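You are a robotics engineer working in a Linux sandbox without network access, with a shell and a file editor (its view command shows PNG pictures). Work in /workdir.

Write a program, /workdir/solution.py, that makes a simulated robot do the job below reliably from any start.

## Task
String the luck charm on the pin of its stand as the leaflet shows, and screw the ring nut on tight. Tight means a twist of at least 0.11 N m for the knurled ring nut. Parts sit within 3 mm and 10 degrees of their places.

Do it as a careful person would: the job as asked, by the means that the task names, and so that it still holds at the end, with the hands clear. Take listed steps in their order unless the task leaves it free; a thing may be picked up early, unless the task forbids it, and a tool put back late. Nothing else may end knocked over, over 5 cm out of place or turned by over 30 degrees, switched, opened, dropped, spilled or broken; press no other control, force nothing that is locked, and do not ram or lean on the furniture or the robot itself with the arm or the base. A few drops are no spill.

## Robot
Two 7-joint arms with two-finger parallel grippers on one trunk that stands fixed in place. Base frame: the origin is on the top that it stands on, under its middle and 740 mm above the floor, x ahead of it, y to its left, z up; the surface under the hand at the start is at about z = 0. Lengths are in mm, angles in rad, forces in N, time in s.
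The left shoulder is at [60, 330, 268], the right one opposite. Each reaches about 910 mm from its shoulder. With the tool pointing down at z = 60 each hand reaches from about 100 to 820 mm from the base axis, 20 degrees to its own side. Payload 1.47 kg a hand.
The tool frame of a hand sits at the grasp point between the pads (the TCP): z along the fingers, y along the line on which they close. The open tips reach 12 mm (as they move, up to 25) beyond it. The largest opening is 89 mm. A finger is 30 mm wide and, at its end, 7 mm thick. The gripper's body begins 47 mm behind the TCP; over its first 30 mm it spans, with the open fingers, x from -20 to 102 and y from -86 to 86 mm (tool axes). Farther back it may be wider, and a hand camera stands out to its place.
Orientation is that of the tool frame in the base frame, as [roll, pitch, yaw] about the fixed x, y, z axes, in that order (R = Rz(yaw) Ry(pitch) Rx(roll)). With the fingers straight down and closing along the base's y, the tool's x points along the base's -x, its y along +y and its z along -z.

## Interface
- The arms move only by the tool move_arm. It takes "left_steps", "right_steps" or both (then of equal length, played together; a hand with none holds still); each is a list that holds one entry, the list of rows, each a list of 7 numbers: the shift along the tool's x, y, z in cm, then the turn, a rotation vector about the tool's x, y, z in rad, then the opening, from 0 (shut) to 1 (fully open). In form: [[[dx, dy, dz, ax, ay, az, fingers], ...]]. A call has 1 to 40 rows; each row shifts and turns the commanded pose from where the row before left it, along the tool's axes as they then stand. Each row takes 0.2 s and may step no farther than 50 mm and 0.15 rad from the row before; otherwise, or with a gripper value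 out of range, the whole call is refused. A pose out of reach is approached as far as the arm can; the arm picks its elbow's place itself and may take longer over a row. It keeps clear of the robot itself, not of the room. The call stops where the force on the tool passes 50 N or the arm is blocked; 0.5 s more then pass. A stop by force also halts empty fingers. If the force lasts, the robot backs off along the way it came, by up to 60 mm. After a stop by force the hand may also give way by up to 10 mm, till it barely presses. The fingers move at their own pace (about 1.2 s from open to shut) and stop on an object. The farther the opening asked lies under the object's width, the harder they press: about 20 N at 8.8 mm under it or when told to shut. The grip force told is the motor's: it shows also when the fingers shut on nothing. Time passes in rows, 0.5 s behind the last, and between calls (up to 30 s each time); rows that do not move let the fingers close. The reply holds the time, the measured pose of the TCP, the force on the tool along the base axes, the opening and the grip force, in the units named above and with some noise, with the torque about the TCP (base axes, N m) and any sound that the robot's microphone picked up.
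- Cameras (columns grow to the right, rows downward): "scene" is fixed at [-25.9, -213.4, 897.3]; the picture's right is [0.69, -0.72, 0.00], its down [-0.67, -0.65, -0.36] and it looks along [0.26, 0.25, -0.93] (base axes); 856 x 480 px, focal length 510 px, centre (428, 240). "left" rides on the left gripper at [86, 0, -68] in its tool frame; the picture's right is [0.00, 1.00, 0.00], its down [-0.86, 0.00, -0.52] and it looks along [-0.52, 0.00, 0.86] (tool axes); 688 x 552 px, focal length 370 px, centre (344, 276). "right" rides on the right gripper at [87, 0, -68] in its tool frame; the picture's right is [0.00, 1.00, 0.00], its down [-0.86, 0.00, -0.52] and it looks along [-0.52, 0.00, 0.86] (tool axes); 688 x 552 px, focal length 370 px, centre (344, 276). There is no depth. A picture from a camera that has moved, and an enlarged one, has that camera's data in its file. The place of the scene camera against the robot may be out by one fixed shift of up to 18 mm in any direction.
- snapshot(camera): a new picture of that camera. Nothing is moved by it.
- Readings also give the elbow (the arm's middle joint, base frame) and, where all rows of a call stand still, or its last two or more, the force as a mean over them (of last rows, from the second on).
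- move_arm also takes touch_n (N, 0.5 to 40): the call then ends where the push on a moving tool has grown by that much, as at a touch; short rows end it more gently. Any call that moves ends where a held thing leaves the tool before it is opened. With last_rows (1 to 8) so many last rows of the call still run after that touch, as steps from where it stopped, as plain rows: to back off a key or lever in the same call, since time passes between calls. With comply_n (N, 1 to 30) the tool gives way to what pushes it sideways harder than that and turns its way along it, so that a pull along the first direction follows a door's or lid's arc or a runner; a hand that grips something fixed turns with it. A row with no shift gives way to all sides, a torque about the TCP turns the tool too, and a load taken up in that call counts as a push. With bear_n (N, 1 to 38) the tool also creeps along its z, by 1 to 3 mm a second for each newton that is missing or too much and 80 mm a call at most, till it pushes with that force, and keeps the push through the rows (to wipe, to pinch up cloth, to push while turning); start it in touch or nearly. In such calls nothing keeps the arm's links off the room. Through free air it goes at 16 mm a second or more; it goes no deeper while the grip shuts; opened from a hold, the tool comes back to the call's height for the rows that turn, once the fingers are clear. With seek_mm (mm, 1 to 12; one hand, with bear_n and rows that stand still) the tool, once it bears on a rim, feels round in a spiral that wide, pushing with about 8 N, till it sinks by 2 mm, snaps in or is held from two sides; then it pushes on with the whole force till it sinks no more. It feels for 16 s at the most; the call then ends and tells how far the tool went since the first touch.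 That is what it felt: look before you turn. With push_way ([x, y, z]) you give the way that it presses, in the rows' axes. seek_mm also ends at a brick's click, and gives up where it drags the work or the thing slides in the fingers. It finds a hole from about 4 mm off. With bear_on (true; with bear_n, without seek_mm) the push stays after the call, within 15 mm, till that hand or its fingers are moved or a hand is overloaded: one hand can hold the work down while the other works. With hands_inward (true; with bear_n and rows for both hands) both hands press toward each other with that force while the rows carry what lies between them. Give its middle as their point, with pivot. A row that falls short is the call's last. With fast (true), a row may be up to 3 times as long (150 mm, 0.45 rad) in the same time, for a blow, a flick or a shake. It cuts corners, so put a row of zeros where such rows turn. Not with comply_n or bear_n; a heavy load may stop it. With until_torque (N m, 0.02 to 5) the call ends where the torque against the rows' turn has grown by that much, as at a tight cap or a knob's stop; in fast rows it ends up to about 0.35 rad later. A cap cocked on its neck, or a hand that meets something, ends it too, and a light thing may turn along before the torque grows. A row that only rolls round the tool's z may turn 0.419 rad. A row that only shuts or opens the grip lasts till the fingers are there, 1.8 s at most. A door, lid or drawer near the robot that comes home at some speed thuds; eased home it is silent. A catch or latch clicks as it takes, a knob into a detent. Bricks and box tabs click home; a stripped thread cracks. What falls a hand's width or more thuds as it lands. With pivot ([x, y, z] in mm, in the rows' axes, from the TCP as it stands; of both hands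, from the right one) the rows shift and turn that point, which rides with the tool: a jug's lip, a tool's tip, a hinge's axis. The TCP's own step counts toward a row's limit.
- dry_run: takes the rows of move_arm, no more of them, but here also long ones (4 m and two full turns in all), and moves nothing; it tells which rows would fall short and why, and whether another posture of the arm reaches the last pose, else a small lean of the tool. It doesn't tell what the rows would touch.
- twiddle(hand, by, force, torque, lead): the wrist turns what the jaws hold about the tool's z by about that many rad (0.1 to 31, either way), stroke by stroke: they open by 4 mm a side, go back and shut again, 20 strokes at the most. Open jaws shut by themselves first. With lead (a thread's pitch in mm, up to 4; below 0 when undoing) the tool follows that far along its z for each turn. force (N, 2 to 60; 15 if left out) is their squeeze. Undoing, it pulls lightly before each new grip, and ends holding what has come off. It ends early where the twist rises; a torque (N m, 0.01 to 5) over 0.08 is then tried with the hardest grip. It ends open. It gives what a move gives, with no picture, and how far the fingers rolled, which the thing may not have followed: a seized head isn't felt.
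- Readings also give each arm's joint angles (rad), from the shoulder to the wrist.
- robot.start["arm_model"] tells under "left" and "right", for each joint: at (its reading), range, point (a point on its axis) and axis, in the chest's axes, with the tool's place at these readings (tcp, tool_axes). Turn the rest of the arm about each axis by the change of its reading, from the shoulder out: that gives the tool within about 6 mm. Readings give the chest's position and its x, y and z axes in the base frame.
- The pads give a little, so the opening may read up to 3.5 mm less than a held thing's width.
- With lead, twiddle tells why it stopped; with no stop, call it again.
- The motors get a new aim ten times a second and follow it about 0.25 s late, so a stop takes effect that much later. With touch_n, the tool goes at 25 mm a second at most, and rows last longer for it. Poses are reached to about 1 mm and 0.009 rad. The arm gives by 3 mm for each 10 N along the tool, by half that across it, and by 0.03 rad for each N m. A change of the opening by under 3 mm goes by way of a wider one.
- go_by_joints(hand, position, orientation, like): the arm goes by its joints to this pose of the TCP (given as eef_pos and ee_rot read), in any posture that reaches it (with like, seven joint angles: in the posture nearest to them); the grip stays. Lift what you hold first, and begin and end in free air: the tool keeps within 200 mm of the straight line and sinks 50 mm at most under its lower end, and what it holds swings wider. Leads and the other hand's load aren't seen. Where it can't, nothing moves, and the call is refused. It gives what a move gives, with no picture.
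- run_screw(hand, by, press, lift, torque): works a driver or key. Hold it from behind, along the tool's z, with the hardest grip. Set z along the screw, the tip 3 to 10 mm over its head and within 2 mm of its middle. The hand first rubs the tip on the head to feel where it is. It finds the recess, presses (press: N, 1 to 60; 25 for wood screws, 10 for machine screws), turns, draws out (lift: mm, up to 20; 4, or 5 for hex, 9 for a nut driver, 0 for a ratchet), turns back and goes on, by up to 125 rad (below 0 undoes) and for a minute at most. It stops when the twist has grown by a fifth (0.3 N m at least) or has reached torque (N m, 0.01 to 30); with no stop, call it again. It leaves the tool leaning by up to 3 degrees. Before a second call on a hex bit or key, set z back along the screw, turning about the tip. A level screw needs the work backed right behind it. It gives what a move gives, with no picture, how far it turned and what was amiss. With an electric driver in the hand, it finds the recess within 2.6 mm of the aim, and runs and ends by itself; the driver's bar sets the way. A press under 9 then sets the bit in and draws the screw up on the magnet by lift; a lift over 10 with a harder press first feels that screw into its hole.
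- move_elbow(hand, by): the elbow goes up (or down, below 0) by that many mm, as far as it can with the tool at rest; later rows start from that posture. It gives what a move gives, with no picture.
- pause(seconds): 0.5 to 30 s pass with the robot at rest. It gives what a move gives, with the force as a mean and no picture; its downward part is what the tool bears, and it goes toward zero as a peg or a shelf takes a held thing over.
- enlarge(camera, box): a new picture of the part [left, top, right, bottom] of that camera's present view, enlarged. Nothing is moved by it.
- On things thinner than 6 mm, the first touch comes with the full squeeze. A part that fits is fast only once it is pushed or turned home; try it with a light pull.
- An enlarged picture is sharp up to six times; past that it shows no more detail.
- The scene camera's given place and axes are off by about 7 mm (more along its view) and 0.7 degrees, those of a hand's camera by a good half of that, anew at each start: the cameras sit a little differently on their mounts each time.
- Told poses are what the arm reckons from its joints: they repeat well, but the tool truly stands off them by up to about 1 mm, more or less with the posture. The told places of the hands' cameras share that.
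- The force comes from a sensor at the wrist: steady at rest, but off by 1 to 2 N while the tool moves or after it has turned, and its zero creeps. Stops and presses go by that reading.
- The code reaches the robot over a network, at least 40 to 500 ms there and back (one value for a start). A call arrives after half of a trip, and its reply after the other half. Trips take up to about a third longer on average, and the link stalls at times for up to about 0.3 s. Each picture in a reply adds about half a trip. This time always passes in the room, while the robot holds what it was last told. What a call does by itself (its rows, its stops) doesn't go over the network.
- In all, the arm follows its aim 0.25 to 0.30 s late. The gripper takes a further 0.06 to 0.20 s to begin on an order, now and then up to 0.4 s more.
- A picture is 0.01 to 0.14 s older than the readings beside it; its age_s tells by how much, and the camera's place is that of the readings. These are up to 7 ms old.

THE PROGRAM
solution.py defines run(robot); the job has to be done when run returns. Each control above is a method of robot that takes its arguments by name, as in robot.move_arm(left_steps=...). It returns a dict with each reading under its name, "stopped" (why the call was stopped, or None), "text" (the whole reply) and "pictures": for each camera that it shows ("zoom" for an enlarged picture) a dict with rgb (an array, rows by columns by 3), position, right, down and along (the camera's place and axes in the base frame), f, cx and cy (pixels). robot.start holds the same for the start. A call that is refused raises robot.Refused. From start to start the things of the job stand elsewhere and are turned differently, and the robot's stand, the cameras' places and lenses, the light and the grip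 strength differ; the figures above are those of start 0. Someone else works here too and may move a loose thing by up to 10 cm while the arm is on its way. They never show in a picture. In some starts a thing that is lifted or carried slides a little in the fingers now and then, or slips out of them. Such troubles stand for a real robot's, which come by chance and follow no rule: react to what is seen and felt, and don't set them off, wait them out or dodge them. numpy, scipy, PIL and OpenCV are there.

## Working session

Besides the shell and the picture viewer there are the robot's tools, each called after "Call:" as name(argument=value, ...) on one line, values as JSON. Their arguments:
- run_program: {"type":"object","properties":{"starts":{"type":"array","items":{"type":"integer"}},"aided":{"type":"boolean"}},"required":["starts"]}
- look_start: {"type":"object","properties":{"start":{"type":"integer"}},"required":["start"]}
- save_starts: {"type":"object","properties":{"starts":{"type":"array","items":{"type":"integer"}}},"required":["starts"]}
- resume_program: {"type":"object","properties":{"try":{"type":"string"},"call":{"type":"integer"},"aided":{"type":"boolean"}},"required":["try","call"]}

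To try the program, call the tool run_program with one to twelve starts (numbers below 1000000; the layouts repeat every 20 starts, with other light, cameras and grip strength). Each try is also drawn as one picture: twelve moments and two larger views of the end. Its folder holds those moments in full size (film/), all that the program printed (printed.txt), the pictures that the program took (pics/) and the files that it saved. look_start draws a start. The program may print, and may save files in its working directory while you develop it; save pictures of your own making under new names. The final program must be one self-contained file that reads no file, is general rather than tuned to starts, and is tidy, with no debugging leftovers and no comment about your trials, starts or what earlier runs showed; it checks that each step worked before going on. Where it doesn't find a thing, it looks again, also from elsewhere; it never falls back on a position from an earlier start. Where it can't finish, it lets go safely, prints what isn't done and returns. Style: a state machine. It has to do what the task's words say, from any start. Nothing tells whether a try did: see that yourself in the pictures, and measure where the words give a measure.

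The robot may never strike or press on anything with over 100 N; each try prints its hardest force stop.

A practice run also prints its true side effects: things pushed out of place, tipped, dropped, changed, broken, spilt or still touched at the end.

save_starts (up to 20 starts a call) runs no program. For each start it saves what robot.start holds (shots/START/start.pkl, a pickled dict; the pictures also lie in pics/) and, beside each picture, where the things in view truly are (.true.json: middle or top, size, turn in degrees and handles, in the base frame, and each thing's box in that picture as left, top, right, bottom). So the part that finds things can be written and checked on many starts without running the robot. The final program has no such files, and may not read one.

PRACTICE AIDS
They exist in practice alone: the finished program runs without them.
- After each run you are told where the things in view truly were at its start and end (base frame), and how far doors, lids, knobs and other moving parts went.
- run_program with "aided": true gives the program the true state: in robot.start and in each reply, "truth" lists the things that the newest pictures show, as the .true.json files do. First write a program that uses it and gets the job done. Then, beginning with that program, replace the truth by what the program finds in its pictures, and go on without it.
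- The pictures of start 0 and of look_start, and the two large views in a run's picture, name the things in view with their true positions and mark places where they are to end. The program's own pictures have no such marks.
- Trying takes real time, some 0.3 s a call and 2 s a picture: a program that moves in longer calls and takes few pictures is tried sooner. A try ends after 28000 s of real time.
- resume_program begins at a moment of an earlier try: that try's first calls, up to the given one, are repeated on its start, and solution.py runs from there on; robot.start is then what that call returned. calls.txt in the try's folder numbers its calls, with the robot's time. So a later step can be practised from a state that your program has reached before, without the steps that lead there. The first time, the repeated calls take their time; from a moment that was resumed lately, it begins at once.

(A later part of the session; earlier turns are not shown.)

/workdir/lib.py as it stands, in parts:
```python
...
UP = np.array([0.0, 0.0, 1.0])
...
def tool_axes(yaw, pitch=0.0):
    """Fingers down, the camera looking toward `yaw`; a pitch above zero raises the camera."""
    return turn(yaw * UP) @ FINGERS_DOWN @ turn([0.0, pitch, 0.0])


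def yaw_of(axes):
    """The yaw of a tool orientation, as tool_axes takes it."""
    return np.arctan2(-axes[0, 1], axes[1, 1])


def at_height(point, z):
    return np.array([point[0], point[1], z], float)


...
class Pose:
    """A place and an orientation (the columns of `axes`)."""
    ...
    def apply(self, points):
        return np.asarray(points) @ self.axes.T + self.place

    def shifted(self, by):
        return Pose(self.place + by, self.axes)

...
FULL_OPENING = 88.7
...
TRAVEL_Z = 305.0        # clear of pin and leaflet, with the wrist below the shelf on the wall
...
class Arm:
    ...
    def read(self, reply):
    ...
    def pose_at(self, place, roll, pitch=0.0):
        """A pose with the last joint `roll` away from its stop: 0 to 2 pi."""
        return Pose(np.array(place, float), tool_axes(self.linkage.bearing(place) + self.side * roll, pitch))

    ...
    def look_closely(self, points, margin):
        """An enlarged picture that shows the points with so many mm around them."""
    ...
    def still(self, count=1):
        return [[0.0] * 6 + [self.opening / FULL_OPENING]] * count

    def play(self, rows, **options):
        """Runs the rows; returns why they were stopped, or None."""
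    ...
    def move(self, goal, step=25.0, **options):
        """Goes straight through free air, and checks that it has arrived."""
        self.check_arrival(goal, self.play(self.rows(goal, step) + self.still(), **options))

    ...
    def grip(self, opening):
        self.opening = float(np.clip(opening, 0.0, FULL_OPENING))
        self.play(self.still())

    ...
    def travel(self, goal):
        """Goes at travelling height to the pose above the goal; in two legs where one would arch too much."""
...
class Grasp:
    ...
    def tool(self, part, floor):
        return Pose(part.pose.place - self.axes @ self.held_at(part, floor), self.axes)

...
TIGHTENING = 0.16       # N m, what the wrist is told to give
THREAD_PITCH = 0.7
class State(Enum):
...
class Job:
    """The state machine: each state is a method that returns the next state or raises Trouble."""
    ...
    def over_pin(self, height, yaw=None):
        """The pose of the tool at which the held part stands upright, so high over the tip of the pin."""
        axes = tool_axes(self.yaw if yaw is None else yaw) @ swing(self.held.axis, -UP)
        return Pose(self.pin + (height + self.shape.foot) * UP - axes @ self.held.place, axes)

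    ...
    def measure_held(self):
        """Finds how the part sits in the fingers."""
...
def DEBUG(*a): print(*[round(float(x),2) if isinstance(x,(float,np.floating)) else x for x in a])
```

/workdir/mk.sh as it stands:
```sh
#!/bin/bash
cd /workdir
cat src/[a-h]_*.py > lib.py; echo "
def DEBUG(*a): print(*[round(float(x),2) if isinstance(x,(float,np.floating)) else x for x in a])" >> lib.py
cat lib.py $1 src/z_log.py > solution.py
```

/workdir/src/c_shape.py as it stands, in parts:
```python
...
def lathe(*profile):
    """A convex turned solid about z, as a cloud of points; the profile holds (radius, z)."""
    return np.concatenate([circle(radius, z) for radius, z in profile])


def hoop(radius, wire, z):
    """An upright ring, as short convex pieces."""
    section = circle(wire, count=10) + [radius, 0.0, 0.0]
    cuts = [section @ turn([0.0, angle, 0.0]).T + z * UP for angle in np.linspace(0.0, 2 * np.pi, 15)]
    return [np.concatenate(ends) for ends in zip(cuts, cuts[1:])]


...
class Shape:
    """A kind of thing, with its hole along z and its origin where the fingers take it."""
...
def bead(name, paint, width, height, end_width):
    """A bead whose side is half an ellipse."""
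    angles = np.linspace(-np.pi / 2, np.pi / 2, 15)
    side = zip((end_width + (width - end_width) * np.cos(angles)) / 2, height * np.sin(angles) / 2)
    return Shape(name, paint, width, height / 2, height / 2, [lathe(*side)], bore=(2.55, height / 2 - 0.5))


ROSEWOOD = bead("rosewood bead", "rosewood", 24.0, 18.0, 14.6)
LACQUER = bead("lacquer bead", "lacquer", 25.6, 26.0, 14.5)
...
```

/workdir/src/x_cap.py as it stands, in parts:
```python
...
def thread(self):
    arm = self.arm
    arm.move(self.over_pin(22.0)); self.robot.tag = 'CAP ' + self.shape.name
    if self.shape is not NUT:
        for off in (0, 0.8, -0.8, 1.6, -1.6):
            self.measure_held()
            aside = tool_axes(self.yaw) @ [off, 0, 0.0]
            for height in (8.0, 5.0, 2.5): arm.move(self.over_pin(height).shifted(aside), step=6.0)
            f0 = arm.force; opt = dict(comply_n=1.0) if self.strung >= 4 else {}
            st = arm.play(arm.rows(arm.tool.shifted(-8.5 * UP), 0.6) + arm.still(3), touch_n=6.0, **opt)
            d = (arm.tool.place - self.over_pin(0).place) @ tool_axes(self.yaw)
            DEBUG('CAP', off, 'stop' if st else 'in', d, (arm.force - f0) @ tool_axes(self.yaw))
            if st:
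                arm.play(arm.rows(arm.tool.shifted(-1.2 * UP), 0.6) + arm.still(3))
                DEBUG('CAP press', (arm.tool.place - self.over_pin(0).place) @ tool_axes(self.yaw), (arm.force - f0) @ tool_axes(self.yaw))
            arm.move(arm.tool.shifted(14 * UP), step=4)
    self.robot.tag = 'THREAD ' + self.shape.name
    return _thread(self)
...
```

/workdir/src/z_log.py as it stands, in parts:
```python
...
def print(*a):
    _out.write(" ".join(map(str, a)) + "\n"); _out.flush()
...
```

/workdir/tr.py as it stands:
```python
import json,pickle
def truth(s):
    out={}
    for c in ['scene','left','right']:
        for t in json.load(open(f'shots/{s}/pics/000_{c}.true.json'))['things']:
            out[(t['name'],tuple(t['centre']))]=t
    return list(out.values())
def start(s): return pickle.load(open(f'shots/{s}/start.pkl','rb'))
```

```bash
cd /workdir && cat t_plan.py
```

```text
from lib import *
import lib,time
from tr import *
np.set_printoptions(precision=2,suppress=True,linewidth=200)
SH={'rosewood bead':ROSEWOOD,'lacquer bead':LACQUER,'porcelain bead':PORCELAIN,'large brass coin':COIN,'jade disc':JADE,'knurled ring nut':NUT,'amber bead':AMBER,'onyx bead':ONYX}
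class R: pass
for i in range(20):
    r=R(); r.start=start(i); arms=[Arm(r,h) for h in('left','right')]; T=truth(i)
    if i==7: T.append(dict(name='rosewood bead',centre=[77,-17,9],yaw=0,foot_top_z=[0,18]))
    S=Scene.__new__(Scene); S.platforms=[]; S.parts=[]
    for t in T:
        P=Pose(at_height(t['centre'],0),turn(np.radians(t['yaw']+90)*UP))
        if 'leaflet' in t['name']: S.leaflet=Block(P,LEAFLET_SIZE,LEAFLET_FACE)
        elif 'stand' in t['name']: S.stand=Block(P,STAND_SIZE); S.platforms.append(S.stand)
        elif 'board' in t['name']: S.platforms.append(Block(P,BOARD_SIZE))
        else: sh=SH[t['name']]; S.parts.append(Part(sh,Pose(at_height(t['centre'],t['foot_top_z'][0]+sh.foot),np.eye(3))))
    out=[]
    for p in S.parts:
        if p.shape in (AMBER,ONYX): continue
        t=time.time()
        try: g=plan_grasp(p,S,arms,[])
        except Trouble as e: out.append(str(e)); continue
        if g.cost>0.3: out.append('%s %s y%.1f p%.1f o%d c%.1f'%(p.shape.name[:4],g.arm.name[0],yaw_of(g.axes),np.arcsin(g.axes[2,0]),g.offset,g.cost))
    print(i,round(time.time()-t,1),' | '.join(out))
```

```bash
cd /workdir && sed -n '/STATE APPROACH lacquer/,$p' runs/009_start7/out.txt | grep -E "STATE|TROUBLE|grasp|^pin|go_by" | cut -c1-200 | head -12; grep -B4 TROUBLE runs/009_start7/out.txt | cut -c1-400 | head -12; python t_plan.py; python - <<'E'
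from tr import *
for i in range(20):
    T=truth(i)
    print(i,[ (t['name'][:5],t['centre'][:2]) for t in T if 'stand' in t['name'] or min(((t['centre'][0]-60)**2+(abs(t['centre'][1])-330)**2)**.5,999)<200 and 'board' not in t['name']])
E
```

```text
STATE APPROACH lacquer bead
grasp left [338. 164.  13.] 1.44 0.0 0 0.0
   #267 526s go_by_joints r 0  [299.9, -455.6, 304.6] F [0.0, -0.1, -0.2] T 0.0 w 88.8 0.0 [-0.6 -0.5 -0.   2.3  0.1  1.6 -2.6] 
   #268 531s go_by_joints l 0  [338.2, 163.4, 305.0] F [-0.5, -0.9, 0.2] T -0.01 w 88.8 0.0 [ 0.3 -0.5  0.2  2.3  0.1  1.4 -1.3] 
STATE PICK lacquer bead
STATE CARRY lacquer bead
   #282 564s go_by_joints l 0  [155.9, -87.3, 304.9] F [0.7, 0.0, -0.3] T 0.0 w 25.6 23.3 [ 1.2 -0.2  0.2  2.   0.   1.3 -1.1] 
pin [ 188.44 -123.9   213.09] 0.94
TROUBLE the left arm fell short of its aim
STATE SURVEY lacquer bead
   #287 573s go_by_joints l 0  [299.7, 330.5, 304.8] F [0.3, 0.1, -0.5] T 0.0 w 25.6 23.6 [-0.1 -0.6 -0.   2.3  0.1  1.7 -2.6] 
   #288 575s go_by_joints r 0  [300.2, -329.0, 305.5] F [0.1, 0.0, -0.3] T 0.01 w 88.8 0.0 [-0.1 -0.6 -0.   2.3  0.1  1.7 -2.6] 
   #49 enlarge {'camera': 'right'} 
pin [ 189.64 -123.93  209.05] 0.75
PIN [ 189.74 -124.04  210.1 ] 0.73
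PIN [ 189.75 -124.1   210.13] 0.75
TROUBLE the pin is not where it was
--
   #283 566s move_arm l 3  [153.6, -88.5, 264.6] F [0.2, 0.0, -0.2] T 0.0 w 25.6 23.4 [ 1.2 -0.2  0.2  2.1  0.   1.2 -1.1] 
   #284 enlarge {'camera': 'left'} 
pin [ 188.44 -123.9   213.09] 0.94
   #285 569s move_arm l 6  [185.4, -124.7, 263.0] F [0.4, 0.3, -0.4] T -0.01 w 25.6 22.9 [ 1.1 -0.   0.2  1.9 -0.   1.2 -1.1] ['left hand out of reach, approached as far as the arm can: row 3 (row 3: the arm would meet the other arm; short by 13.0 mm and 0.0 rad)']
TROUBLE the left arm fell short of its aim
0 1.9 porc l y1.8 p-0.4 o8 c1.5
1 10.3 bras r y-2.0 p-0.2 o0 c0.4 | ring r y-2.5 p-0.3 o8 c1.2
2 0.8 
3 1.8 
4 2.2 rose l y2.0 p-0.1 o-8 c0.6 | ring r y-0.7 p0.1 o0 c1.9
5 1.3 porc r y-0.9 p0.0 o0 c1.6
6 1.7 ring r y3.1 p0.0 o-4 c0.3
7 1.8 bras r y-0.5 p0.4 o-4 c1.2 | bras r y-2.6 p-0.4 o8 c1.1 | rose r y3.0 p-0.4 o-8 c4.4
8 6.7 rose r y-1.7 p-0.2 o0 c0.8 | ring r y-1.8 p-0.2 o8 c0.8
9 1.1 rose l y3.1 p-0.3 o8 c1.0 | lacq l y0.9 p0.2 o0 c1.7 | porc l y-2.9 p-0.2 o0 c0.9
10 2.4 rose l y1.7 p-0.6 o8 c3.6 | lacq l y2.7 p-0.3 o0 c0.7 | bras r y-2.6 p-0.2 o-4 c0.6 | ring r y-0.0 p0.4 o-8 c2.1
11 1.2 porc r y-1.7 p0.0 o0 c0.3
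12 1.3 
13 2.4 rose l y-2.6 p-0.2 o0 c0.9 | bras r y-0.1 p0.2 o4 c0.7 | bras r y-2.0 p-0.4 o8 c1.1 | porc r y-0.8 p0.0 o-8 c0.8
14 1.5 rose l y0.1 p0.2 o-8 c0.6 | bras r y-2.4 p-0.2 o-4 c0.5
15 3.4 ring r y2.9 p-0.1 o0 c0.5
16 3.8 porc l y3.1 p-0.1 o-4 c0.5 | ring r y-1.8 p-0.1 o0 c0.5
17 2.3 ring l y0.8 p0.3 o0 c1.6
18 1.5 
19 1.7 ring r y-0.0 p-0.1 o8 c0.5
0 [('strin', [245.0, -15.0]), ('porce', [173.0, 255.0]), ('onyx ', [243.0, 281.0])]
1 [('strin', [210.0, -61.0]), ('large', [235.0, -275.0]), ('knurl', [162.0, -214.0])]
2 [('strin', [283.0, 37.0])]
3 [('strin', [184.0, 38.0]), ('onyx ', [224.0, 312.0])]
4 [('strin', [239.0, -16.0]), ('rosew', [204.0, 208.0]), ('onyx ', [204.0, 277.0])]
5 [('strin', [281.0, -116.0])]
6 [('strin', [341.0, 40.0])]
7 [('strin', [189.0, -124.0]), ('large', [185.0, -250.0]), ('jade ', [255.0, -325.0]), ('large', [185.0, -325.0]), ('onyx ', [168.0, 164.0])]
8 [('strin', [336.0, -79.0]), ('rosew', [152.0, -187.0]), ('knurl', [224.0, -238.0])]
9 [('strin', [226.0, 188.0]), ('rosew', [167.0, 457.0]), ('porce', [213.0, 395.0])]
10 [('strin', [152.0, -15.0]), ('rosew', [165.0, 300.0]), ('lacqu', [207.0, 386.0]), ('large', [185.0, -225.0]), ('knurl', [139.0, -203.0]), ('onyx ', [185.0, 250.0])]
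11 [('strin', [289.0, -67.0])]
12 [('strin', [296.0, -56.0])]
13 [('strin', [167.0, -71.0]), ('large', [185.0, -200.0]), ('large', [185.0, -275.0])]
14 [('strin', [172.0, -1.0]), ('large', [185.0, -225.0])]
15 [('strin', [293.0, -63.0]), ('knurl', [226.0, -433.0])]
16 [('strin', [173.0, 79.0]), ('porce', [250.0, 336.0]), ('knurl', [180.0, -175.0])]
17 [('strin', [309.0, 46.0])]
18 [('strin', [284.0, 85.0]), ('rosew', [135.0, 146.0]), ('onyx ', [218.0, 376.0])]
19 [('strin', [252.0, -13.0])]
```

View /workdir/runs/009_start10/film.png

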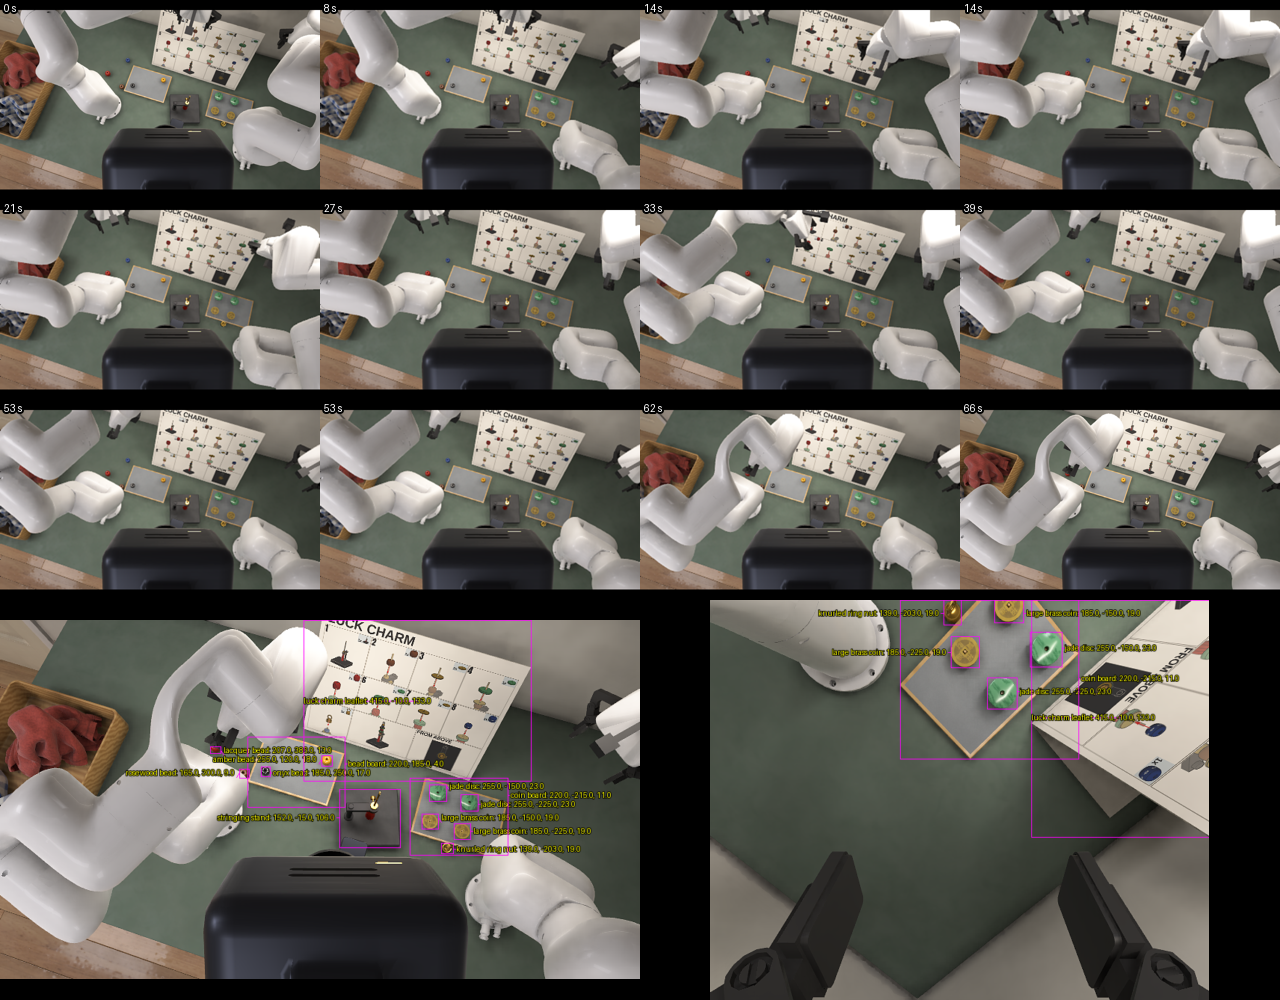

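```bash
cd /workdir && python - <<'E'
import re
s=open('src/c_shape.py').read()
a=s.index('ROSEWOOD = '); b=s.index('AMBER = ')
s=s[:a]+'''ROSEWOOD = bead("rosewood bead", "rosewood", 24.0, 18.0, 15.0)
LACQUER = bead("lacquer bead", "lacquer", 25.8, 26.2, 14.5)
PORCELAIN = bead("porcelain bead", "porcelain", 22.0, 16.9, 14.1)
JADE = Shape("jade disc", "jade", 38.5, 4.5, 4.5, [lathe((19.0, -3.35), (19.0, 3.35))])
COIN = Shape("brass coin", "brass", 36.0, 1.1, 1.1, [lathe((17.88, -1.0), (17.88, 1.0))])
NUT = Shape("ring nut", "brass", 22.0, 8.0, 29.0,
            [lathe((9.8, -8.0), (10.8, -7.0), (10.8, 3.7), (10.4, 4.7), (2.3, 11.0)), *hoop(8.94, 1.63, 18.1)])
'''+s[b:]
open('src/c_shape.py','w').write(s)
E
cat > src/x_nut.py <<'E'

def selfmap(robot):
    job = Job(robot); R, Lf = job.arms
    Lf.travel(Lf.pose_at([250, 560, TRAVEL_Z], 0.7, 0.3))
    out = []
    for name, base, ang in (('own', (60, -330), 0.0), ('other', (60, 330), -0.9), ('mast', (0, 0), 0.0), ('mast', (0, 0), -0.7)):
        d = np.array([np.cos(ang), np.sin(ang), 0]); b = np.array([*base, 0.0])
        for rel in np.radians(np.arange(0, 360, 45) + 10):
            try: R.travel(Pose(b + 330 * d, tool_axes(ang + rel)))
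            except Exception as e: print('skip', name, rel, e); continue
            for z, pitches in ((30, (-0.9, -0.6, -0.3, 0, 0.3, 0.6, 0.9)), (160, (0,)), (260, (0,))):
                for pitch in pitches:
                    if pitch * np.cos(rel) > 0.1: pitch_ok = True
                    axes = tool_axes(ang + rel, pitch)
                    if axes[:, 2] @ d > 0.1: continue
                    rows = R.rows(Pose(b + 330 * d + z * UP, axes), 50.0); n = len(rows)
                    rows += [[*(-d @ axes * 2.0), 0, 0, 0, 0.4]] * 14
                    rows = [r[:6] + [0.4] for r in np.array(rows).tolist()]
                    t = robot._r.dry_run(right_steps=[rows])['text']
                    print('SELF', name, ang, round(np.degrees(rel)), z, pitch, n, t[t.find('('):])

_survey = Job.survey
def survey(self):
    self.strung = 0; s = _survey(self); self.strung = 7; return s
def thread(self):
    arm = self.arm
    arm.move(self.over_pin(22.0))
    def rel(): return (arm.tool.apply(self.held.place) - self.pin - 8 * UP)
    for off in (2.4, -2.4, 1.6, -1.6, 0.8, -0.8, 0):
        self.measure_held()
        aside = tool_axes(self.yaw) @ [off, 0, 0.0]
        for height in (8.0, 3.5): arm.move(self.over_pin(height).shifted(aside), step=6.0)
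        f0 = arm.force
        st = arm.play(arm.rows(arm.tool.shifted(-10 * UP), 0.5), touch_n=4.0)
        DEBUG('CAP', off, 'stop' if st else 'in', rel() @ tool_axes(self.yaw), (arm.force - f0) @ tool_axes(self.yaw))
        arm.play(arm.still(8), bear_n=5.0)
        DEBUG('CAP press', rel() @ tool_axes(self.yaw), (arm.force - f0) @ tool_axes(self.yaw))
        if off: arm.move(arm.tool.shifted(14 * UP), step=4)
    arm.look_closely(self.pin, 30)
    for i in range(5):
        if abs(arm.joints[6]) > 2.4 and i: break
        axis = arm.tool.axes.T @ -UP
        arm.play([[0, 0, 0, *(0.1 * axis).tolist(), arm.opening / FULL_OPENING]] * 7, bear_n=4.0, pivot=self.held.place.tolist())
        DEBUG('CAP turn', i, arm.joints[6], rel(), arm.force - f0, arm.torque)
        st = arm.play(arm.rows(arm.tool.shifted(5 * UP), 0.4), touch_n=7.0)
        DEBUG('CAP pull', bool(st), rel(), arm.force - f0)
        if st: break
        arm.play(arm.rows(arm.tool.shifted(-10 * UP), 0.5), touch_n=4.0)
    arm.look_closely(self.pin, 30)
    return State.TIGHTEN
def tighten(self):
    arm = self.arm
    arm.grip(36.0)
    arm.move(Pose(at_height(self.pin, arm.tool.apply(self.held.place)[2] + 19.0), tool_axes(yaw_of(arm.tool.axes))), step=3)
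    arm.look_closely(self.pin, 35)
    for _ in range(4):
        reply = self.robot.twiddle(hand=arm.name, by=25.0, force=15.0, torque=TIGHTENING, lead=THREAD_PITCH)
        arm.read(reply)
        arm.look_closely(self.pin, 35)
        if reply["stopped"]:
            break
    arm.grip(0.0)
    for i in range(3):
        arm.play([[0, 0, 0, 0, 0, 0.006, 0]] * 25, until_torque=0.13); DEBUG('CAP torque', arm.torque, yaw_of(arm.tool.axes) * 1000)
    return State.WITHDRAW
Job.survey, Job.thread, Job.tighten = survey, thread, tighten
def run(robot):
    if abs(robot.start['left_eef_pos'][0] - 381.0) < 0.6 and abs(robot.start['left_eef_pos'][1] - 90.3) < 0.6: selfmap(robot)
    else: Job(robot).run()
E
./mk.sh src/x_nut.py
```

```text
(no output)
```

Call:
run_program(starts=[0,2,12,14,17,18], aided=true)

```text
start 0: the program ran to its end; ended at 153 s after 215 calls; force stops 0; side effects: none; picture: runs/010_start0/film.png
truly, at the start (base frame, mm): stringing stand middle [245.0, -15.0, 106.0], turned 168.0 degrees; rosewood bead middle [367.0, 256.0, 9.0], turned -83.0 degrees; large brass coin middle [235.0, -150.0, 19.0], turned -90.0 degrees; jade disc middle [305.0, -150.0, 23.0], turned -90.0 degrees; lacquer bead middle [285.0, 221.0, 21.0], turned 12.0 degrees; jade disc middle [305.0, -225.0, 23.0], turned -90.0 degrees; large brass coin middle [235.0, -225.0, 19.0], turned -90.0 degrees; porcelain bead middle [173.0, 255.0, 9.0], turned 151.0 degrees; knurled ring nut middle [351.0, -90.0, 19.0], turned 176.0 degrees; luck charm leaflet middle [477.0, -54.0, 133.0], turned -90.0 degrees; coin board middle [270.0, -215.0, 11.0], turned -90.0 degrees; amber bead middle [308.0, 149.0, 18.0], turned -92.0 degrees; bead board middle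 [275.0, 215.0, 4.0], turned -92.0 degrees; onyx bead middle [243.0, 281.0, 17.0], turned -92.0 degrees
truly, at the end (base frame, mm): stringing stand middle [245.0, -15.0, 106.0], turned 168.0 degrees; rosewood bead middle [367.0, 256.0, 9.0], turned -83.0 degrees; large brass coin middle [235.0, -150.0, 19.0], turned -90.0 degrees; jade disc middle [305.0, -150.0, 23.0], turned -90.0 degrees; lacquer bead middle [285.0, 221.0, 21.0], turned 12.0 degrees; jade disc middle [305.0, -225.0, 23.0], turned -90.0 degrees; large brass coin middle [235.0, -225.0, 19.0], turned -90.0 degrees; porcelain bead middle [173.0, 255.0, 9.0], turned 151.0 degrees; knurled ring nut middle [351.0, -90.0, 19.0], turned 176.0 degrees; coin board middle [270.0, -215.0, 11.0], turned -90.0 degrees; red t-shirt middle [149.0, 757.0, 43.0], its own corners (two of the hem, then the upper outer ends) [[68.0, 769.0, 7.0], [157.0, 784.0, 6.0], [168.0, 657.0, 6.0], [95.0, 833.0, 7.0]], the middle of its top edge [237.0, 697.0, 7.0], 16% lying open; luck charm leaflet middle [477.0, -54.0, 133.0], turned -90.0 degrees; bamboo washing basket middle [50.0, 750.0, 38.0], turned -90.0 degrees; onyx bead middle [243.0, 281.0, 17.0], turned -92.0 degrees

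start 2: the program ran to its end; ended at 402 s after 149 calls; force stops 0; side effects: none; picture: runs/010_start2/film.png
truly, at the start (base frame, mm): stringing stand middle [283.0, 37.0, 106.0], turned -74.0 degrees; rosewood bead middle [371.0, 311.0, 17.0], turned -154.0 degrees; large brass coin middle [335.0, -100.0, 19.0], turned -90.0 degrees; jade disc middle [405.0, -100.0, 23.0], turned -90.0 degrees; lacquer bead middle [382.0, 264.0, 21.0], turned -97.0 degrees; jade disc middle [405.0, -175.0, 23.0], turned -90.0 degrees; large brass coin middle [335.0, -175.0, 19.0], turned -90.0 degrees; porcelain bead middle [358.0, 218.0, 17.0], turned -173.0 degrees; knurled ring nut middle [451.0, -316.0, 19.0], turned 81.0 degrees; luck charm leaflet middle [565.0, 109.0, 133.0], turned -87.0 degrees; amber bead middle [398.0, 188.0, 18.0], turned -81.0 degrees; bead board middle [353.0, 247.0, 4.0], turned -81.0 degrees; onyx bead middle [308.0, 306.0, 17.0], turned -81.0 degrees; coin board middle [370.0, -165.0, 11.0], turned -90.0 degrees
truly, at the end (base frame, mm): stringing stand middle [283.0, 37.0, 106.0], turned -74.0 degrees; rosewood bead middle [371.0, 311.0, 17.0], turned -154.0 degrees; large brass coin middle [335.0, -100.0, 19.0], turned -90.0 degrees; jade disc middle [405.0, -100.0, 23.0], turned -90.0 degrees; lacquer bead middle [382.0, 264.0, 21.0], turned -97.0 degrees; jade disc middle [405.0, -175.0, 23.0], turned -90.0 degrees; large brass coin middle [335.0, -175.0, 19.0], turned -90.0 degrees; porcelain bead middle [358.0, 218.0, 17.0], turned -173.0 degrees; knurled ring nut middle [283.0, 37.0, 221.0], turned -46.0 degrees; onyx bead middle [308.0, 306.0, 17.0], turned -81.0 degrees; bead board middle [353.0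, 247.0, 4.0], turned -81.0 degrees; amber bead middle [398.0, 188.0, 18.0], turned -81.0 degrees; luck charm leaflet middle [565.0, 109.0, 133.0], turned -87.0 degrees; coin board middle [370.0, -165.0, 11.0], turned -90.0 degrees

start 12: the program ran to its end; ended at 325 s after 108 calls; force stops 0; side effects: none; picture: runs/010_start12/film.png
truly, at the start (base frame, mm): stringing stand middle [296.0, -56.0, 106.0], turned -95.0 degrees; rosewood bead middle [266.0, 142.0, 9.0], turned -92.0 degrees; large brass coin middle [335.0, -200.0, 19.0], turned -90.0 degrees; jade disc middle [405.0, -200.0, 23.0], turned -90.0 degrees; lacquer bead middle [410.0, 274.0, 13.0], turned -74.0 degrees; jade disc middle [405.0, -275.0, 23.0], turned -90.0 degrees; large brass coin middle [335.0, -275.0, 19.0], turned -90.0 degrees; porcelain bead middle [258.0, 59.0, 9.0], turned -85.0 degrees; knurled ring nut middle [356.0, -397.0, 19.0], turned 20.0 degrees; amber bead middle [405.0, 70.0, 18.0], turned -90.0 degrees; luck charm leaflet middle [566.0, -48.0, 133.0], turned -87.0 degrees; bead board middle [370.0, 135.0, 4.0], turned -90.0 degrees; onyx bead middle [335.0, 200.0, 17.0], turned -90.0 degrees; coin board middle [370.0, -265.0, 11.0], turned -90.0 degrees
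truly, at the end (base frame, mm): stringing stand middle [296.0, -56.0, 106.0], turned -95.0 degrees; rosewood bead middle [266.0, 142.0, 9.0], turned -92.0 degrees; large brass coin middle [335.0, -200.0, 19.0], turned -90.0 degrees; jade disc middle [405.0, -200.0, 23.0], turned -90.0 degrees; lacquer bead middle [410.0, 274.0, 13.0], turned -74.0 degrees; jade disc middle [405.0, -275.0, 23.0], turned -90.0 degrees; large brass coin middle [335.0, -275.0, 19.0], turned -90.0 degrees; porcelain bead middle [258.0, 59.0, 9.0], turned -85.0 degrees; knurled ring nut middle [296.0, -56.0, 221.0], turned 80.0 degrees; onyx bead middle [335.0, 200.0, 17.0], turned -90.0 degrees; amber bead middle [405.0, 70.0, 18.0], turned -90.0 degrees; luck charm leaflet middle [566.0, -48.0, 133.0], turned -87.0 degrees; bead board middle [370.0, 135.0, 4.0], turned -90.0 degrees; coin board middle [370.0, -265.0, 11.0], turned -90.0 degrees

start 14: the program ran to its end; ended at 361 s after 108 calls; force stops 0; side effects: none; picture: runs/010_start14/film.png
truly, at the start (base frame, mm): stringing stand middle [172.0, -1.0, 106.0], turned -91.0 degrees; rosewood bead middle [126.0, 136.0, 9.0], turned 171.0 degrees; large brass coin middle [185.0, -150.0, 19.0], turned -90.0 degrees; jade disc middle [255.0, -150.0, 23.0], turned -90.0 degrees; lacquer bead middle [344.0, 273.0, 13.0], turned 102.0 degrees; jade disc middle [255.0, -225.0, 23.0], turned -90.0 degrees; large brass coin middle [185.0, -225.0, 19.0], turned -90.0 degrees; knurled ring nut middle [313.0, -258.0, 19.0], turned 126.0 degrees; luck charm leaflet middle [418.0, -4.0, 133.0], turned -87.0 degrees; bead board middle [220.0, 185.0, 4.0], turned -90.0 degrees
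truly, at the end (base frame, mm): stringing stand middle [172.0, -1.0, 106.0], turned -92.0 degrees; rosewood bead middle [126.0, 136.0, 9.0], turned 171.0 degrees; large brass coin middle [185.0, -150.0, 19.0], turned -90.0 degrees; jade disc middle [255.0, -150.0, 23.0], turned -90.0 degrees; lacquer bead middle [344.0, 273.0, 13.0], turned 102.0 degrees; jade disc middle [255.0, -225.0, 23.0], turned -90.0 degrees; large brass coin middle [185.0, -225.0, 19.0], turned -90.0 degrees; porcelain bead middle [237.0, 168.0, 17.0], turned 132.0 degrees; knurled ring nut middle [172.0, -1.0, 221.0], turned -168.0 degrees; onyx bead middle [185.0, 250.0, 17.0], turned -90.0 degrees; amber bead middle [255.0, 120.0, 18.0], turned -90.0 degrees; luck charm leaflet middle [418.0, -4.0, 133.0], turned -87.0 degrees; bead board middle [220.0, 185.0, 4.0], turned -90.0 degrees; coin board middle [220.0, -215.0, 11.0], turned -90.0 degrees

start 17: the program ran to its end; ended at 339 s after 108 calls; force stops 0; side effects: none; picture: runs/010_start17/film.png
truly, at the start (base frame, mm): stringing stand middle [309.0, 46.0, 106.0], turned -179.0 degrees; rosewood bead middle [256.0, -98.0, 9.0], turned -55.0 degrees; large brass coin middle [335.0, -100.0, 19.0], turned -90.0 degrees; jade disc middle [405.0, -100.0, 23.0], turned -90.0 degrees; lacquer bead middle [501.0, 320.0, 13.0], turned 164.0 degrees; jade disc middle [405.0, -175.0, 23.0], turned -90.0 degrees; large brass coin middle [335.0, -175.0, 19.0], turned -90.0 degrees; porcelain bead middle [251.0, 197.0, 9.0], turned -175.0 degrees; knurled ring nut middle [420.0, 31.0, 19.0], turned 87.0 degrees; luck charm leaflet middle [574.0, 7.0, 133.0], turned -91.0 degrees; amber bead middle [385.0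, 194.0, 18.0], turned -89.0 degrees; coin board middle [370.0, -165.0, 11.0], turned -90.0 degrees; bead board middle [349.0, 259.0, 4.0], turned -89.0 degrees; onyx bead middle [313.0, 323.0, 17.0], turned -89.0 degrees
truly, at the end (base frame, mm): stringing stand middle [309.0, 46.0, 106.0], turned -179.0 degrees; rosewood bead middle [256.0, -98.0, 9.0], turned -55.0 degrees; large brass coin middle [335.0, -100.0, 19.0], turned -90.0 degrees; jade disc middle [405.0, -100.0, 23.0], turned -90.0 degrees; lacquer bead middle [501.0, 320.0, 13.0], turned 164.0 degrees; jade disc middle [405.0, -175.0, 23.0], turned -90.0 degrees; large brass coin middle [335.0, -175.0, 19.0], turned -90.0 degrees; porcelain bead middle [251.0, 197.0, 9.0], turned -175.0 degrees; knurled ring nut middle [309.0, 46.0, 221.0], turned 56.0 degrees; amber bead middle [385.0, 194.0, 18.0], turned -89.0 degrees; luck charm leaflet middle [574.0, 7.0, 133.0], turned -91.0 degrees; coin board middle [370.0, -165.0, 11.0], turned -90.0 degrees; bead board middle [349.0, 259.0, 4.0], turned -89.0 degrees; onyx bead middle [313.0, 323.0, 17.0], turned -89.0 degrees

start 18: the program ran to its end; ended at 348 s after 118 calls; force stops 0; side effects: none; picture: runs/010_start18/film.png
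truly, at the start (base frame, mm): stringing stand middle [284.0, 85.0, 106.0], turned -109.0 degrees; rosewood bead middle [135.0, 146.0, 9.0], turned 43.0 degrees; large brass coin middle [235.0, -50.0, 19.0], turned -90.0 degrees; jade disc middle [305.0, -50.0, 23.0], turned -90.0 degrees; lacquer bead middle [351.0, 224.0, 13.0], turned 14.0 degrees; jade disc middle [305.0, -125.0, 23.0], turned -90.0 degrees; large brass coin middle [235.0, -125.0, 19.0], turned -90.0 degrees; porcelain bead middle [380.0, 387.0, 9.0], turned 29.0 degrees; knurled ring nut middle [307.0, -189.0, 27.0], turned 46.0 degrees; luck charm leaflet middle [480.0, 85.0, 133.0], turned -90.0 degrees; coin board middle [270.0, -115.0, 11.0], turned -90.0 degrees; amber bead middle [293.0, 249.0, 18.0], turned -88.0 degrees; bead board middle [256.0, 313.0, 4.0], turned -88.0 degrees; onyx bead middle [218.0, 376.0, 17.0], turned -88.0 degrees
truly, at the end (base frame, mm): stringing stand middle [284.0, 85.0, 106.0], turned -109.0 degrees; rosewood bead middle [135.0, 146.0, 9.0], turned 43.0 degrees; large brass coin middle [235.0, -50.0, 19.0], turned -90.0 degrees; jade disc middle [305.0, -50.0, 23.0], turned -90.0 degrees; lacquer bead middle [351.0, 224.0, 13.0], turned 14.0 degrees; jade disc middle [305.0, -125.0, 23.0], turned -90.0 degrees; large brass coin middle [235.0, -125.0, 19.0], turned -90.0 degrees; porcelain bead middle [380.0, 387.0, 9.0], turned 29.0 degrees; knurled ring nut middle [284.0, 85.0, 221.0], turned 74.0 degrees; luck charm leaflet middle [480.0, 85.0, 133.0], turned -90.0 degrees; onyx bead middle [218.0, 376.0, 17.0], turned -88.0 degrees; bead board middle [256.0, 313.0, 4.0], turned -88.0 degrees; amber bead middle [293.0, 249.0, 18.0], turned -88.0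 degrees; coin board middle [270.0, -115.0, 11.0], turned -90.0 degrees
```

```bash
cd /workdir && for s in 2 12 14 17 18; do echo == $s; grep -E "^CAP|twiddle|TROUBLE|^grasp" runs/010_start$s/out.txt | sed -E "s/\{'by.*0.7\}//; s/'//g" | cut -c1-330 | awk '/^CAP -?[0-9]/{printf "%s ", $2" "$3" "$4$5" "$6" "$7; next} {print}'; done
```

```text
== 2
grasp right [ 450. -314.    8.] -1.96 0.0 0 0.0
TROUBLE the pin is not where it was
2.4 stop [2.20.35 0.19] [ CAP press [2.04 0.03 0.19] [ 0.79  1.99 -4.7 ]
-2.4 stop [-2.51-0.89 0.38] [ CAP press [-2.69 -1.24  0.39] [ 0.58 -0.58 -5.4 ]
1.6 stop [1.9 -0.51 0.32] CAP press [ 1.88 -0.87  0.32] [ 0.74  1.49 -4.7 ]
-1.6 stop [-0.770.36 6.49] [ CAP press [-0.77  0.36  6.49] [ 3.11  2.21 -5.  ]
0.8 in [-0.380.41 6.45] [-3.41 CAP press [-0.82  0.2   6.64] [-2.5  -0.68 -6.2 ]
-0.8 stop [-0.760.24 6.42] [-0.21 CAP press [-0.76  0.19  6.42] [ 0.41  2.23 -4.3 ]
0 in [-0.720.25 6.23] [-1.24 CAP press [-0.77  0.23  6.22] [-0.26  0.43 -5.7 ]
CAP turn 0 2.37 [ 0.05  0.62 -6.53] [-0.5  0.6  4. ] [ 0.01 -0.03  0.04]
CAP pull False [-0.03  0.66 -6.52] [ 2.1  2.4 -2.5]
CAP turn 1 3.08 [ 0.21  0.77 -6.56] [-0.9 -2.1  5.1] [-0.13 -0.02 -0.02]
CAP pull False [-0.52  0.51 -6.58] [ 3.  -0.7 -3.6]
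   #138 295s twiddle r 0  [282.8, 37.9, 229.7] F [0.2, -0.3, 0.5] T 0.01 w 32.8 0.0 [-0.4 -0.5  1.2  2.2  0.5  1.2  3.1] [fingers rolled: 15.708, strokes: 6]
   #140 356s twiddle r 0  [282.0, 36.9, 227.3] F [0.1, -0.6, 1.8] T 0.0 w 32.8 0.0 [ 0.1 -0.2  0.9  2.2  0.2  1.1  3.1] [fingers rolled: 15.533, strokes: 6]
   #142 392s twiddle r 0  [282.8, 37.2, 226.6] F [-0.5, -2.3, 6.2] T 0.01 w 32.8 0.1 [ 0.2 -0.2  0.8  2.2  0.1  1.1  1.2] [fingers rolled: 5.306, strokes: 4, stopped: the twist at the wrist rose to the torque asked for]
CAP torque [-0.01  0.04 -0.01] 2870.45
CAP torque [ 0.01 -0.02 -0.01] 2862.45
CAP torque [ 0.   -0.02  0.03] 2860.45
== 12
grasp right [ 356. -394.    8.] -1.83 0.0 0 0.01
2.4 stop [2.310.08 0.5 ] CAP press [1.97 0.37 0.7 ] [-1.29 -1.13 -3.2 ]
-2.4 stop [-2.410.33 0.29] [ CAP press [-2.42  0.61  0.39] [ 0.15 -1.62 -4.6 ]
1.6 stop [1.090.28 1.26] [-0.75 CAP press [1.05 0.35 1.46] [-2.58 -2.11 -5.6 ]
-1.6 stop [-0.32-0.16 2.02] [ CAP press [ 0.19 -0.07  4.82] [ 3.6   0.25 -0.3 ]
0.8 stop [0.77 -0.1 1.65] CAP press [0.2  0.13 4.75] [-3.27  1.75 -0.7 ]
-0.8 in [0.030.2 6.19] [ CAP press [0.01 0.12 6.19] [ 3.77 -1.79 -4.3 ]
0 in [0.130.33 6.13] [-0.81 CAP press [0.13 0.33 6.13] [-0.64 -1.45 -4.9 ]
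CAP turn 0 -0.98 [ 0.06  0.09 -6.23] [-0.5 -1.3  3.3] [-0.01  0.05  0.01]
CAP pull True [ 0.06  0.09 -6.23] [-0.2 -0.6 -0.3]
   #97 217s twiddle r 0  [296.6, -56.5, 229.0] F [0.2, 0.4, 0.1] T -0.01 w 32.8 0.1 [-0.2 -0.6  0.9  2.4  0.5  1.2  3.1] [fingers rolled: 20.071, strokes: 7]
   #99 278s twiddle r 0  [296.5, -56.1, 225.3] F [0.3, 0.6, 0.1] T 0.0 w 33.5 0.0 [-0.2 -0.6  0.9  2.4  0.5  1.2  3.1] [fingers rolled: 15.708, strokes: 6]
   #101 312s twiddle r 0  [295.9, -56.2, 224.2] F [0.6, 0.5, 0.2] T 0.01 w 32.4 0.0 [ 0.4 -0.4  0.4  2.4  0.2  1.1  0.5] [fingers rolled: 3.386, strokes: 4, stopped: the twist at the wrist rose to the torque asked for]
CAP torque [ 0.03 -0.06  0.03] -3091.63
CAP torque [-0.02 -0.01 -0.07] -3101.64
CAP torque [ 0.03 -0.01  0.02] -3104.64
== 14
grasp right [ 314. -258.    8.] 3.14 0.0 0 0.03
2.4 stop [2.110.01 0.65] [ CAP press [ 2.2  -0.03  0.65] [-1.24 -0.15 -4.6 ]
-2.4 stop [-1.50.14 1.68] [ CAP press [-1.17 -0.03  2.19] [ 1.91  0.2  -5.  ]
1.6 stop [1.90.45 0.44] [ CAP press [2.35 0.52 0.64] [-1.24 -0.15 -4.7 ]
-1.6 in [-0.37-0.44 6.65] [ CAP press [-0.42 -0.41  6.65] [ 1.93  1.05 -3.9 ]
0.8 stop [0.64 -0.86 1.63] CAP press [ 0.68 -0.75  1.83] [-3.29  0.14 -4.5 ]
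-0.8 in [-0.23-0.21 6.53] [ CAP press [-0.13 -0.21  6.53] [-1.28 -0.78 -5.1 ]
0 stop [-0.450.01 4.92] [-0.69 CAP press [-0.43 -0.14  6.42] [-4.91 -1.48 -2.9 ]
CAP turn 0 0.27 [-0.27  0.21 -6.52] [-2.4 -3.8  2.6] [-0.1   0.06  0.02]
CAP pull True [-0.27 -0.09 -6.52] [-2.2 -2.9 -1.6]
   #97 262s twiddle r 0  [171.6, -1.8, 231.2] F [-0.5, -1.0, 0.7] T -0.01 w 32.8 0.1 [-0.  -0.9  1.   2.4  0.7  1.4  2.9] [fingers rolled: 18.5, strokes: 7]
   #99 323s twiddle r 0  [172.1, -0.5, 229.5] F [-0.3, -1.0, 0.7] T -0.01 w 32.8 0.0 [ 0.  -0.8  1.   2.4  0.7  1.3  3. ] [fingers rolled: 15.708, strokes: 6]
   #101 350s twiddle r 0  [171.4, -1.2, 229.1] F [-0.2, -0.4, 0.1] T -0.02 w 32.8 0.0 [ 0.3 -0.6  0.8  2.4  0.5  1.2  2. ] [fingers rolled: 2.496, strokes: 3, stopped: the twist at the wrist rose to the torque asked for]
CAP torque [0.01 0.04 0.03] 1973.53
CAP torque [-0.01  0.03 -0.06] 1968.54
CAP torque [0.   0.   0.02] 1964.54
== 17
grasp left [420.  30.   8.] 0.79 0.2 8 1.57
2.4 stop [2.440.12 0.79] [-0.39 CAP press [ 2.41 -0.1   0.89] [ 0.97  1.73 -6.6 ]
-2.4 stop [-2.68-0.16 1.04] [-0.15 CAP press [-0.99 -0.28  3.92] [ 0.36  0.77 -0.1 ]
1.6 stop [0.75 -0.66 2.02] CAP press [ 1.04 -0.63  2.36] [-1.84  0.08 -5.4 ]
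-1.6 stop [-1.1-0.4 2.2] [ CAP press [-0.21  0.21  6.73] [-1.25  0.82 -4.4 ]
0.8 in [0.160.22 6.78] [-2.49 CAP press [-0.21  0.09  6.88] [-3.33  0.39 -5.2 ]
-0.8 in [-0.590.28 6.35] [-0.37 CAP press [-0.61 -0.    6.95] [-1.52  0.09 -6.3 ]
0 in [-0.050.16 5.83] [-0.45 CAP press [-0.29 -0.36  6.73] [-1.07 -0.28 -5.3 ]
CAP turn 0 -2.73 [ 0.1  -0.39 -7.06] [ 1.  -1.9  3.6] [ 0.   -0.1   0.03]
CAP pull False [-1.39  0.39 -6.49] [ 2.1 -2.5 -5.7]
   #97 232s twiddle l 0  [309.1, 46.0, 230.6] F [-0.1, 0.0, 0.1] T -0.01 w 32.8 0.0 [ 0.7 -0.3  0.1  2.4  0.   1.1 -2.7] [fingers rolled: 15.708, strokes: 6]
   #99 293s twiddle l 0  [309.1, 46.3, 228.1] F [-0.1, 0.4, 0.5] T -0.01 w 32.8 0.0 [ 0.8 -0.3  0.   2.4  0.   1.1 -2.7] [fingers rolled: 15.708, strokes: 6]
   #101 330s twiddle l 0  [309.1, 46.2, 227.3] F [1.1, 1.6, 0.2] T -0.05 w 32.8 0.1 [ 0.6 -0.3  0.2  2.4  0.1  1.1 -1.2] [fingers rolled: 5.498, strokes: 4, stopped: the twist at the wrist rose to the torque asked for]
CAP torque [ 0.02 -0.02  0.04] 1117.64
CAP torque [0.02 0.02 0.04] 1115.64
CAP torque [0.02 0.04 0.03] 1115.64
== 18
grasp right [ 308. -188.   16.] -1.44 0.0 0 0.0
2.4 stop [1.930.43 0.57] [ CAP press [2.01 0.6  0.57] [-0.76 -0.82 -5.7 ]
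-2.4 stop [-2.780.05 0.61] [-0.62 CAP press [-2.6   0.58  0.61] [-0.95 -1.72 -5.1 ]
1.6 stop [0.940.17 1.52] [-0.32 CAP press [1.1  0.29 1.72] [-2.76 -0.33 -3.1 ]
-1.6 stop [-0.96-0.1 1.88] [ CAP press [-0.68  0.08  2.18] [ 1.77 -1.67 -6.2 ]
0.8 in [0.280.13 6. ] CAP press [0.28 0.13 6.  ] [-3.97 -2.88 -5.8 ]
-0.8 in [-0.030.09 6.17] [ CAP press [-0.03  0.09  6.17] [-0.33 -1.88 -6.1 ]
0 in [-0.08-0.03 6.32] [-2.63 CAP press [-0.08  0.01  6.32] [-3.26 -0.33 -4.9 ]
CAP turn 0 -0.47 [ 0.03 -0.48 -6.12] [ 1.6 -3.4  2.8] [-0.04  0.06  0.02]
CAP pull False [-0.64 -0.3  -6.02] [ 2.8  0.1 -5.2]
CAP turn 1 0.27 [-0.05 -0.81 -6.22] [ 0.4 -3.5  2.9] [-0.03  0.    0.01]
CAP pull False [-0.62 -0.54 -6.22] [ 2.5  0.3 -5.9]
CAP turn 2 0.99 [-0.62 -0.58 -6.52] [ 0.4 -4.9  4.1] [-0.02  0.03  0.01]
CAP pull False [-0.42 -0.61 -6.22] [ 2.6 -0.8 -4.2]
CAP turn 3 1.7 [-0.62 -0.39 -6.43] [-2.5 -3.9  3.1] [-0.06  0.05  0.  ]
CAP pull True [-0.68 -0.5  -6.42] [-0.2 -2.1 -1. ]
   #107 246s twiddle r 0  [284.0, 84.9, 230.1] F [-0.6, 0.2, -0.3] T 0.0 w 32.8 0.2 [ 0.6  0.   0.5  2.  -0.   1.1  2.7] [fingers rolled: 16.755, strokes: 6]
   #109 307s twiddle r 0  [283.9, 84.8, 227.8] F [-0.2, 0.3, -0.5] T 0.01 w 32.8 0.1 [ 0.6  0.   0.5  2.  -0.   1.1  2.7] [fingers rolled: 15.708, strokes: 6]
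   #111 340s twiddle r 0  [283.6, 84.8, 228.0] F [-0.2, 0.3, -0.1] T 0.0 w 32.8 0.1 [ 0.6  0.   0.5  2.  -0.   1.1  1.2] [fingers rolled: 2.409, strokes: 4, stopped: the twist at the wrist rose to the torque asked for]
CAP torque [0.   0.   0.02] 3042.63
CAP torque [-0.02 -0.04  0.02] 3040.63
CAP torque [ 0.03 -0.03  0.02] 3038.63
```

```bash
cd /workdir && python - <<'E'
import re,collections
D=collections.OrderedDict(); why=set()
for l in open('runs/010_start0/out.txt'):
    if l.startswith('skip'): print(l.strip())
    if not l.startswith('SELF'): continue
    _,name,ang,rel,z,p,n,t=l.split(' ',7)
    m=re.match(r'\(row (\d+): (.*?); short by ([\d.]+)',t)
    if m: r=330-20*(int(m[1])-int(n))+float(m[3]); w=m[2]; why.add(w); s='%3d%s'%(r,'b' if 'body' in w else 'o' if 'other' in w else 's' if 'itself' in w else 'j') if int(m[1])>int(n) else ' -- '
    else: s='ok'+t[:20]
    D.setdefault((name,ang,rel),[]).append('%s:%s'%(p if z=='30' else 'z'+z,s))
for k,v in D.items(): print(k[0],k[1],k[2],' '.join(v))
print(why)
E
```

```text
skip own 0.17453292519943295 the right arm cannot reach [ 390. -330.    0.]
skip other 1.7453292519943295 the right arm cannot reach [265.  72.   0.]
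skip mast 0.9599310885968813 the right arm cannot reach [330.   0.   0.]
skip mast 0.9599310885968813 the right arm cannot reach [ 252. -213.    0.]
own 0.0 55 0:190b 0.3:136j 0.6:134b 0.9:136b z160:128b z260:118b
own 0.0 100 -0.9:144b -0.6:149b -0.3:159b 0:180j 0.3:180b 0.6:179b z160:148b z260:134b
own 0.0 145 -0.9:123b -0.6:119b -0.3:118b 0:180j z160:115b z260:100b
own 0.0 190 -0.9: 96b -0.6: 95b -0.3:104b 0:180j z160:126b z260: 90b
own 0.0 235 -0.9:136b -0.6:134b -0.3:134b 0:180j z160:126b z260:116b
own 0.0 280 -0.6:179b -0.3:180b 0:180j 0.3:159b 0.6:148b 0.9:144b z160:146b z260:130b
own 0.0 325 0:180j 0.3:138j 0.6:118b 0.9:121b z160:140b z260:110b
other -0.9 10 0:178o 0.3:144b 0.6:109b 0.9: 95b z160:230o z260:242o
other -0.9 55 0:178o 0.3:129o 0.6:130b 0.9:130b z160:194o z260:204o
other -0.9 145 -0.9:109b -0.6:105b -0.3:104b 0:179o z160:194o z260:190o
other -0.9 190 -0.9: 97b -0.6: 96b -0.3:105o 0:178o z160:196o z260:194o
other -0.9 235 -0.9:130b -0.6:130b -0.3:130o 0:178o z160:194o z260:204o
other -0.9 280 -0.6:170b -0.3:174o 0:178o 0.3:146b 0.6:136b 0.9:136b z160:198o z260:228o
other -0.9 325 0:178o 0.3:134b 0.6:109b 0.9:108b z160:220o z260:210o
mast 0.0 10 0:123b 0.3: 87b 0.6: 65b 0.9: 64b z160: 89b z260: 63b
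mast 0.0 100 -0.9:110b -0.6:110b -0.3:110b 0:115b 0.3:120b 0.6:119b z160: 70b z260:okh

mast 0.0 145 -0.9: 89b -0.6: 89b -0.3: 86b 0: 85b z160:okh
 z260:okh

mast 0.0 190 -0.9: 59b -0.6: 61b -0.3: 57b 0: 70b z160:okh
 z260:okh

mast 0.0 235 -0.9:105b -0.6:106b -0.3:104b 0:103b z160:okh
 z260:okh

mast 0.0 280 -0.6:120b -0.3:121b 0:115b 0.3:110b 0.6:110b 0.9:110b z160: 70b z260:okh

mast 0.0 325 0: 83b 0.3: 85b 0.6: 88b 0.9: 88b z160:okh
 z260:okh

mast -0.7 10 0:129b 0.3: 89b 0.6: 62b 0.9: 61b z160: 96b z260: 70b
mast -0.7 100 -0.9: --  -0.6: --  -0.3: --  0:139b 0.3:121b 0.6:120b z160: 79b z260:okh

mast -0.7 145 -0.9:244b -0.6:248j -0.3:186b 0: 86b z160:okh
 z260:okh

mast -0.7 190 -0.9: 57b -0.6: 60b -0.3: 56b 0: 74b z160:okh
 z260:okh

mast -0.7 235 -0.9:104b -0.6:105b -0.3:102b 0:102b z160:okh
 z260:okh

mast -0.7 280 -0.6:120b -0.3:121b 0:116b 0.3: --  0.6: --  0.9: --  z160: 79b z260:okh

mast -0.7 325 0: 85b 0.3: 86b 0.6:248j 0.9:243b z160:okh
 z260:okh

{'joint 4 at its end (1 is at the shoulder)', 'joint 4, 7 at its end (1 is at the shoulder)', 'the arm would meet the other arm', "the arm would meet the robot's body", 'joint 2, 4 at its end (1 is at the shoulder)'}
```

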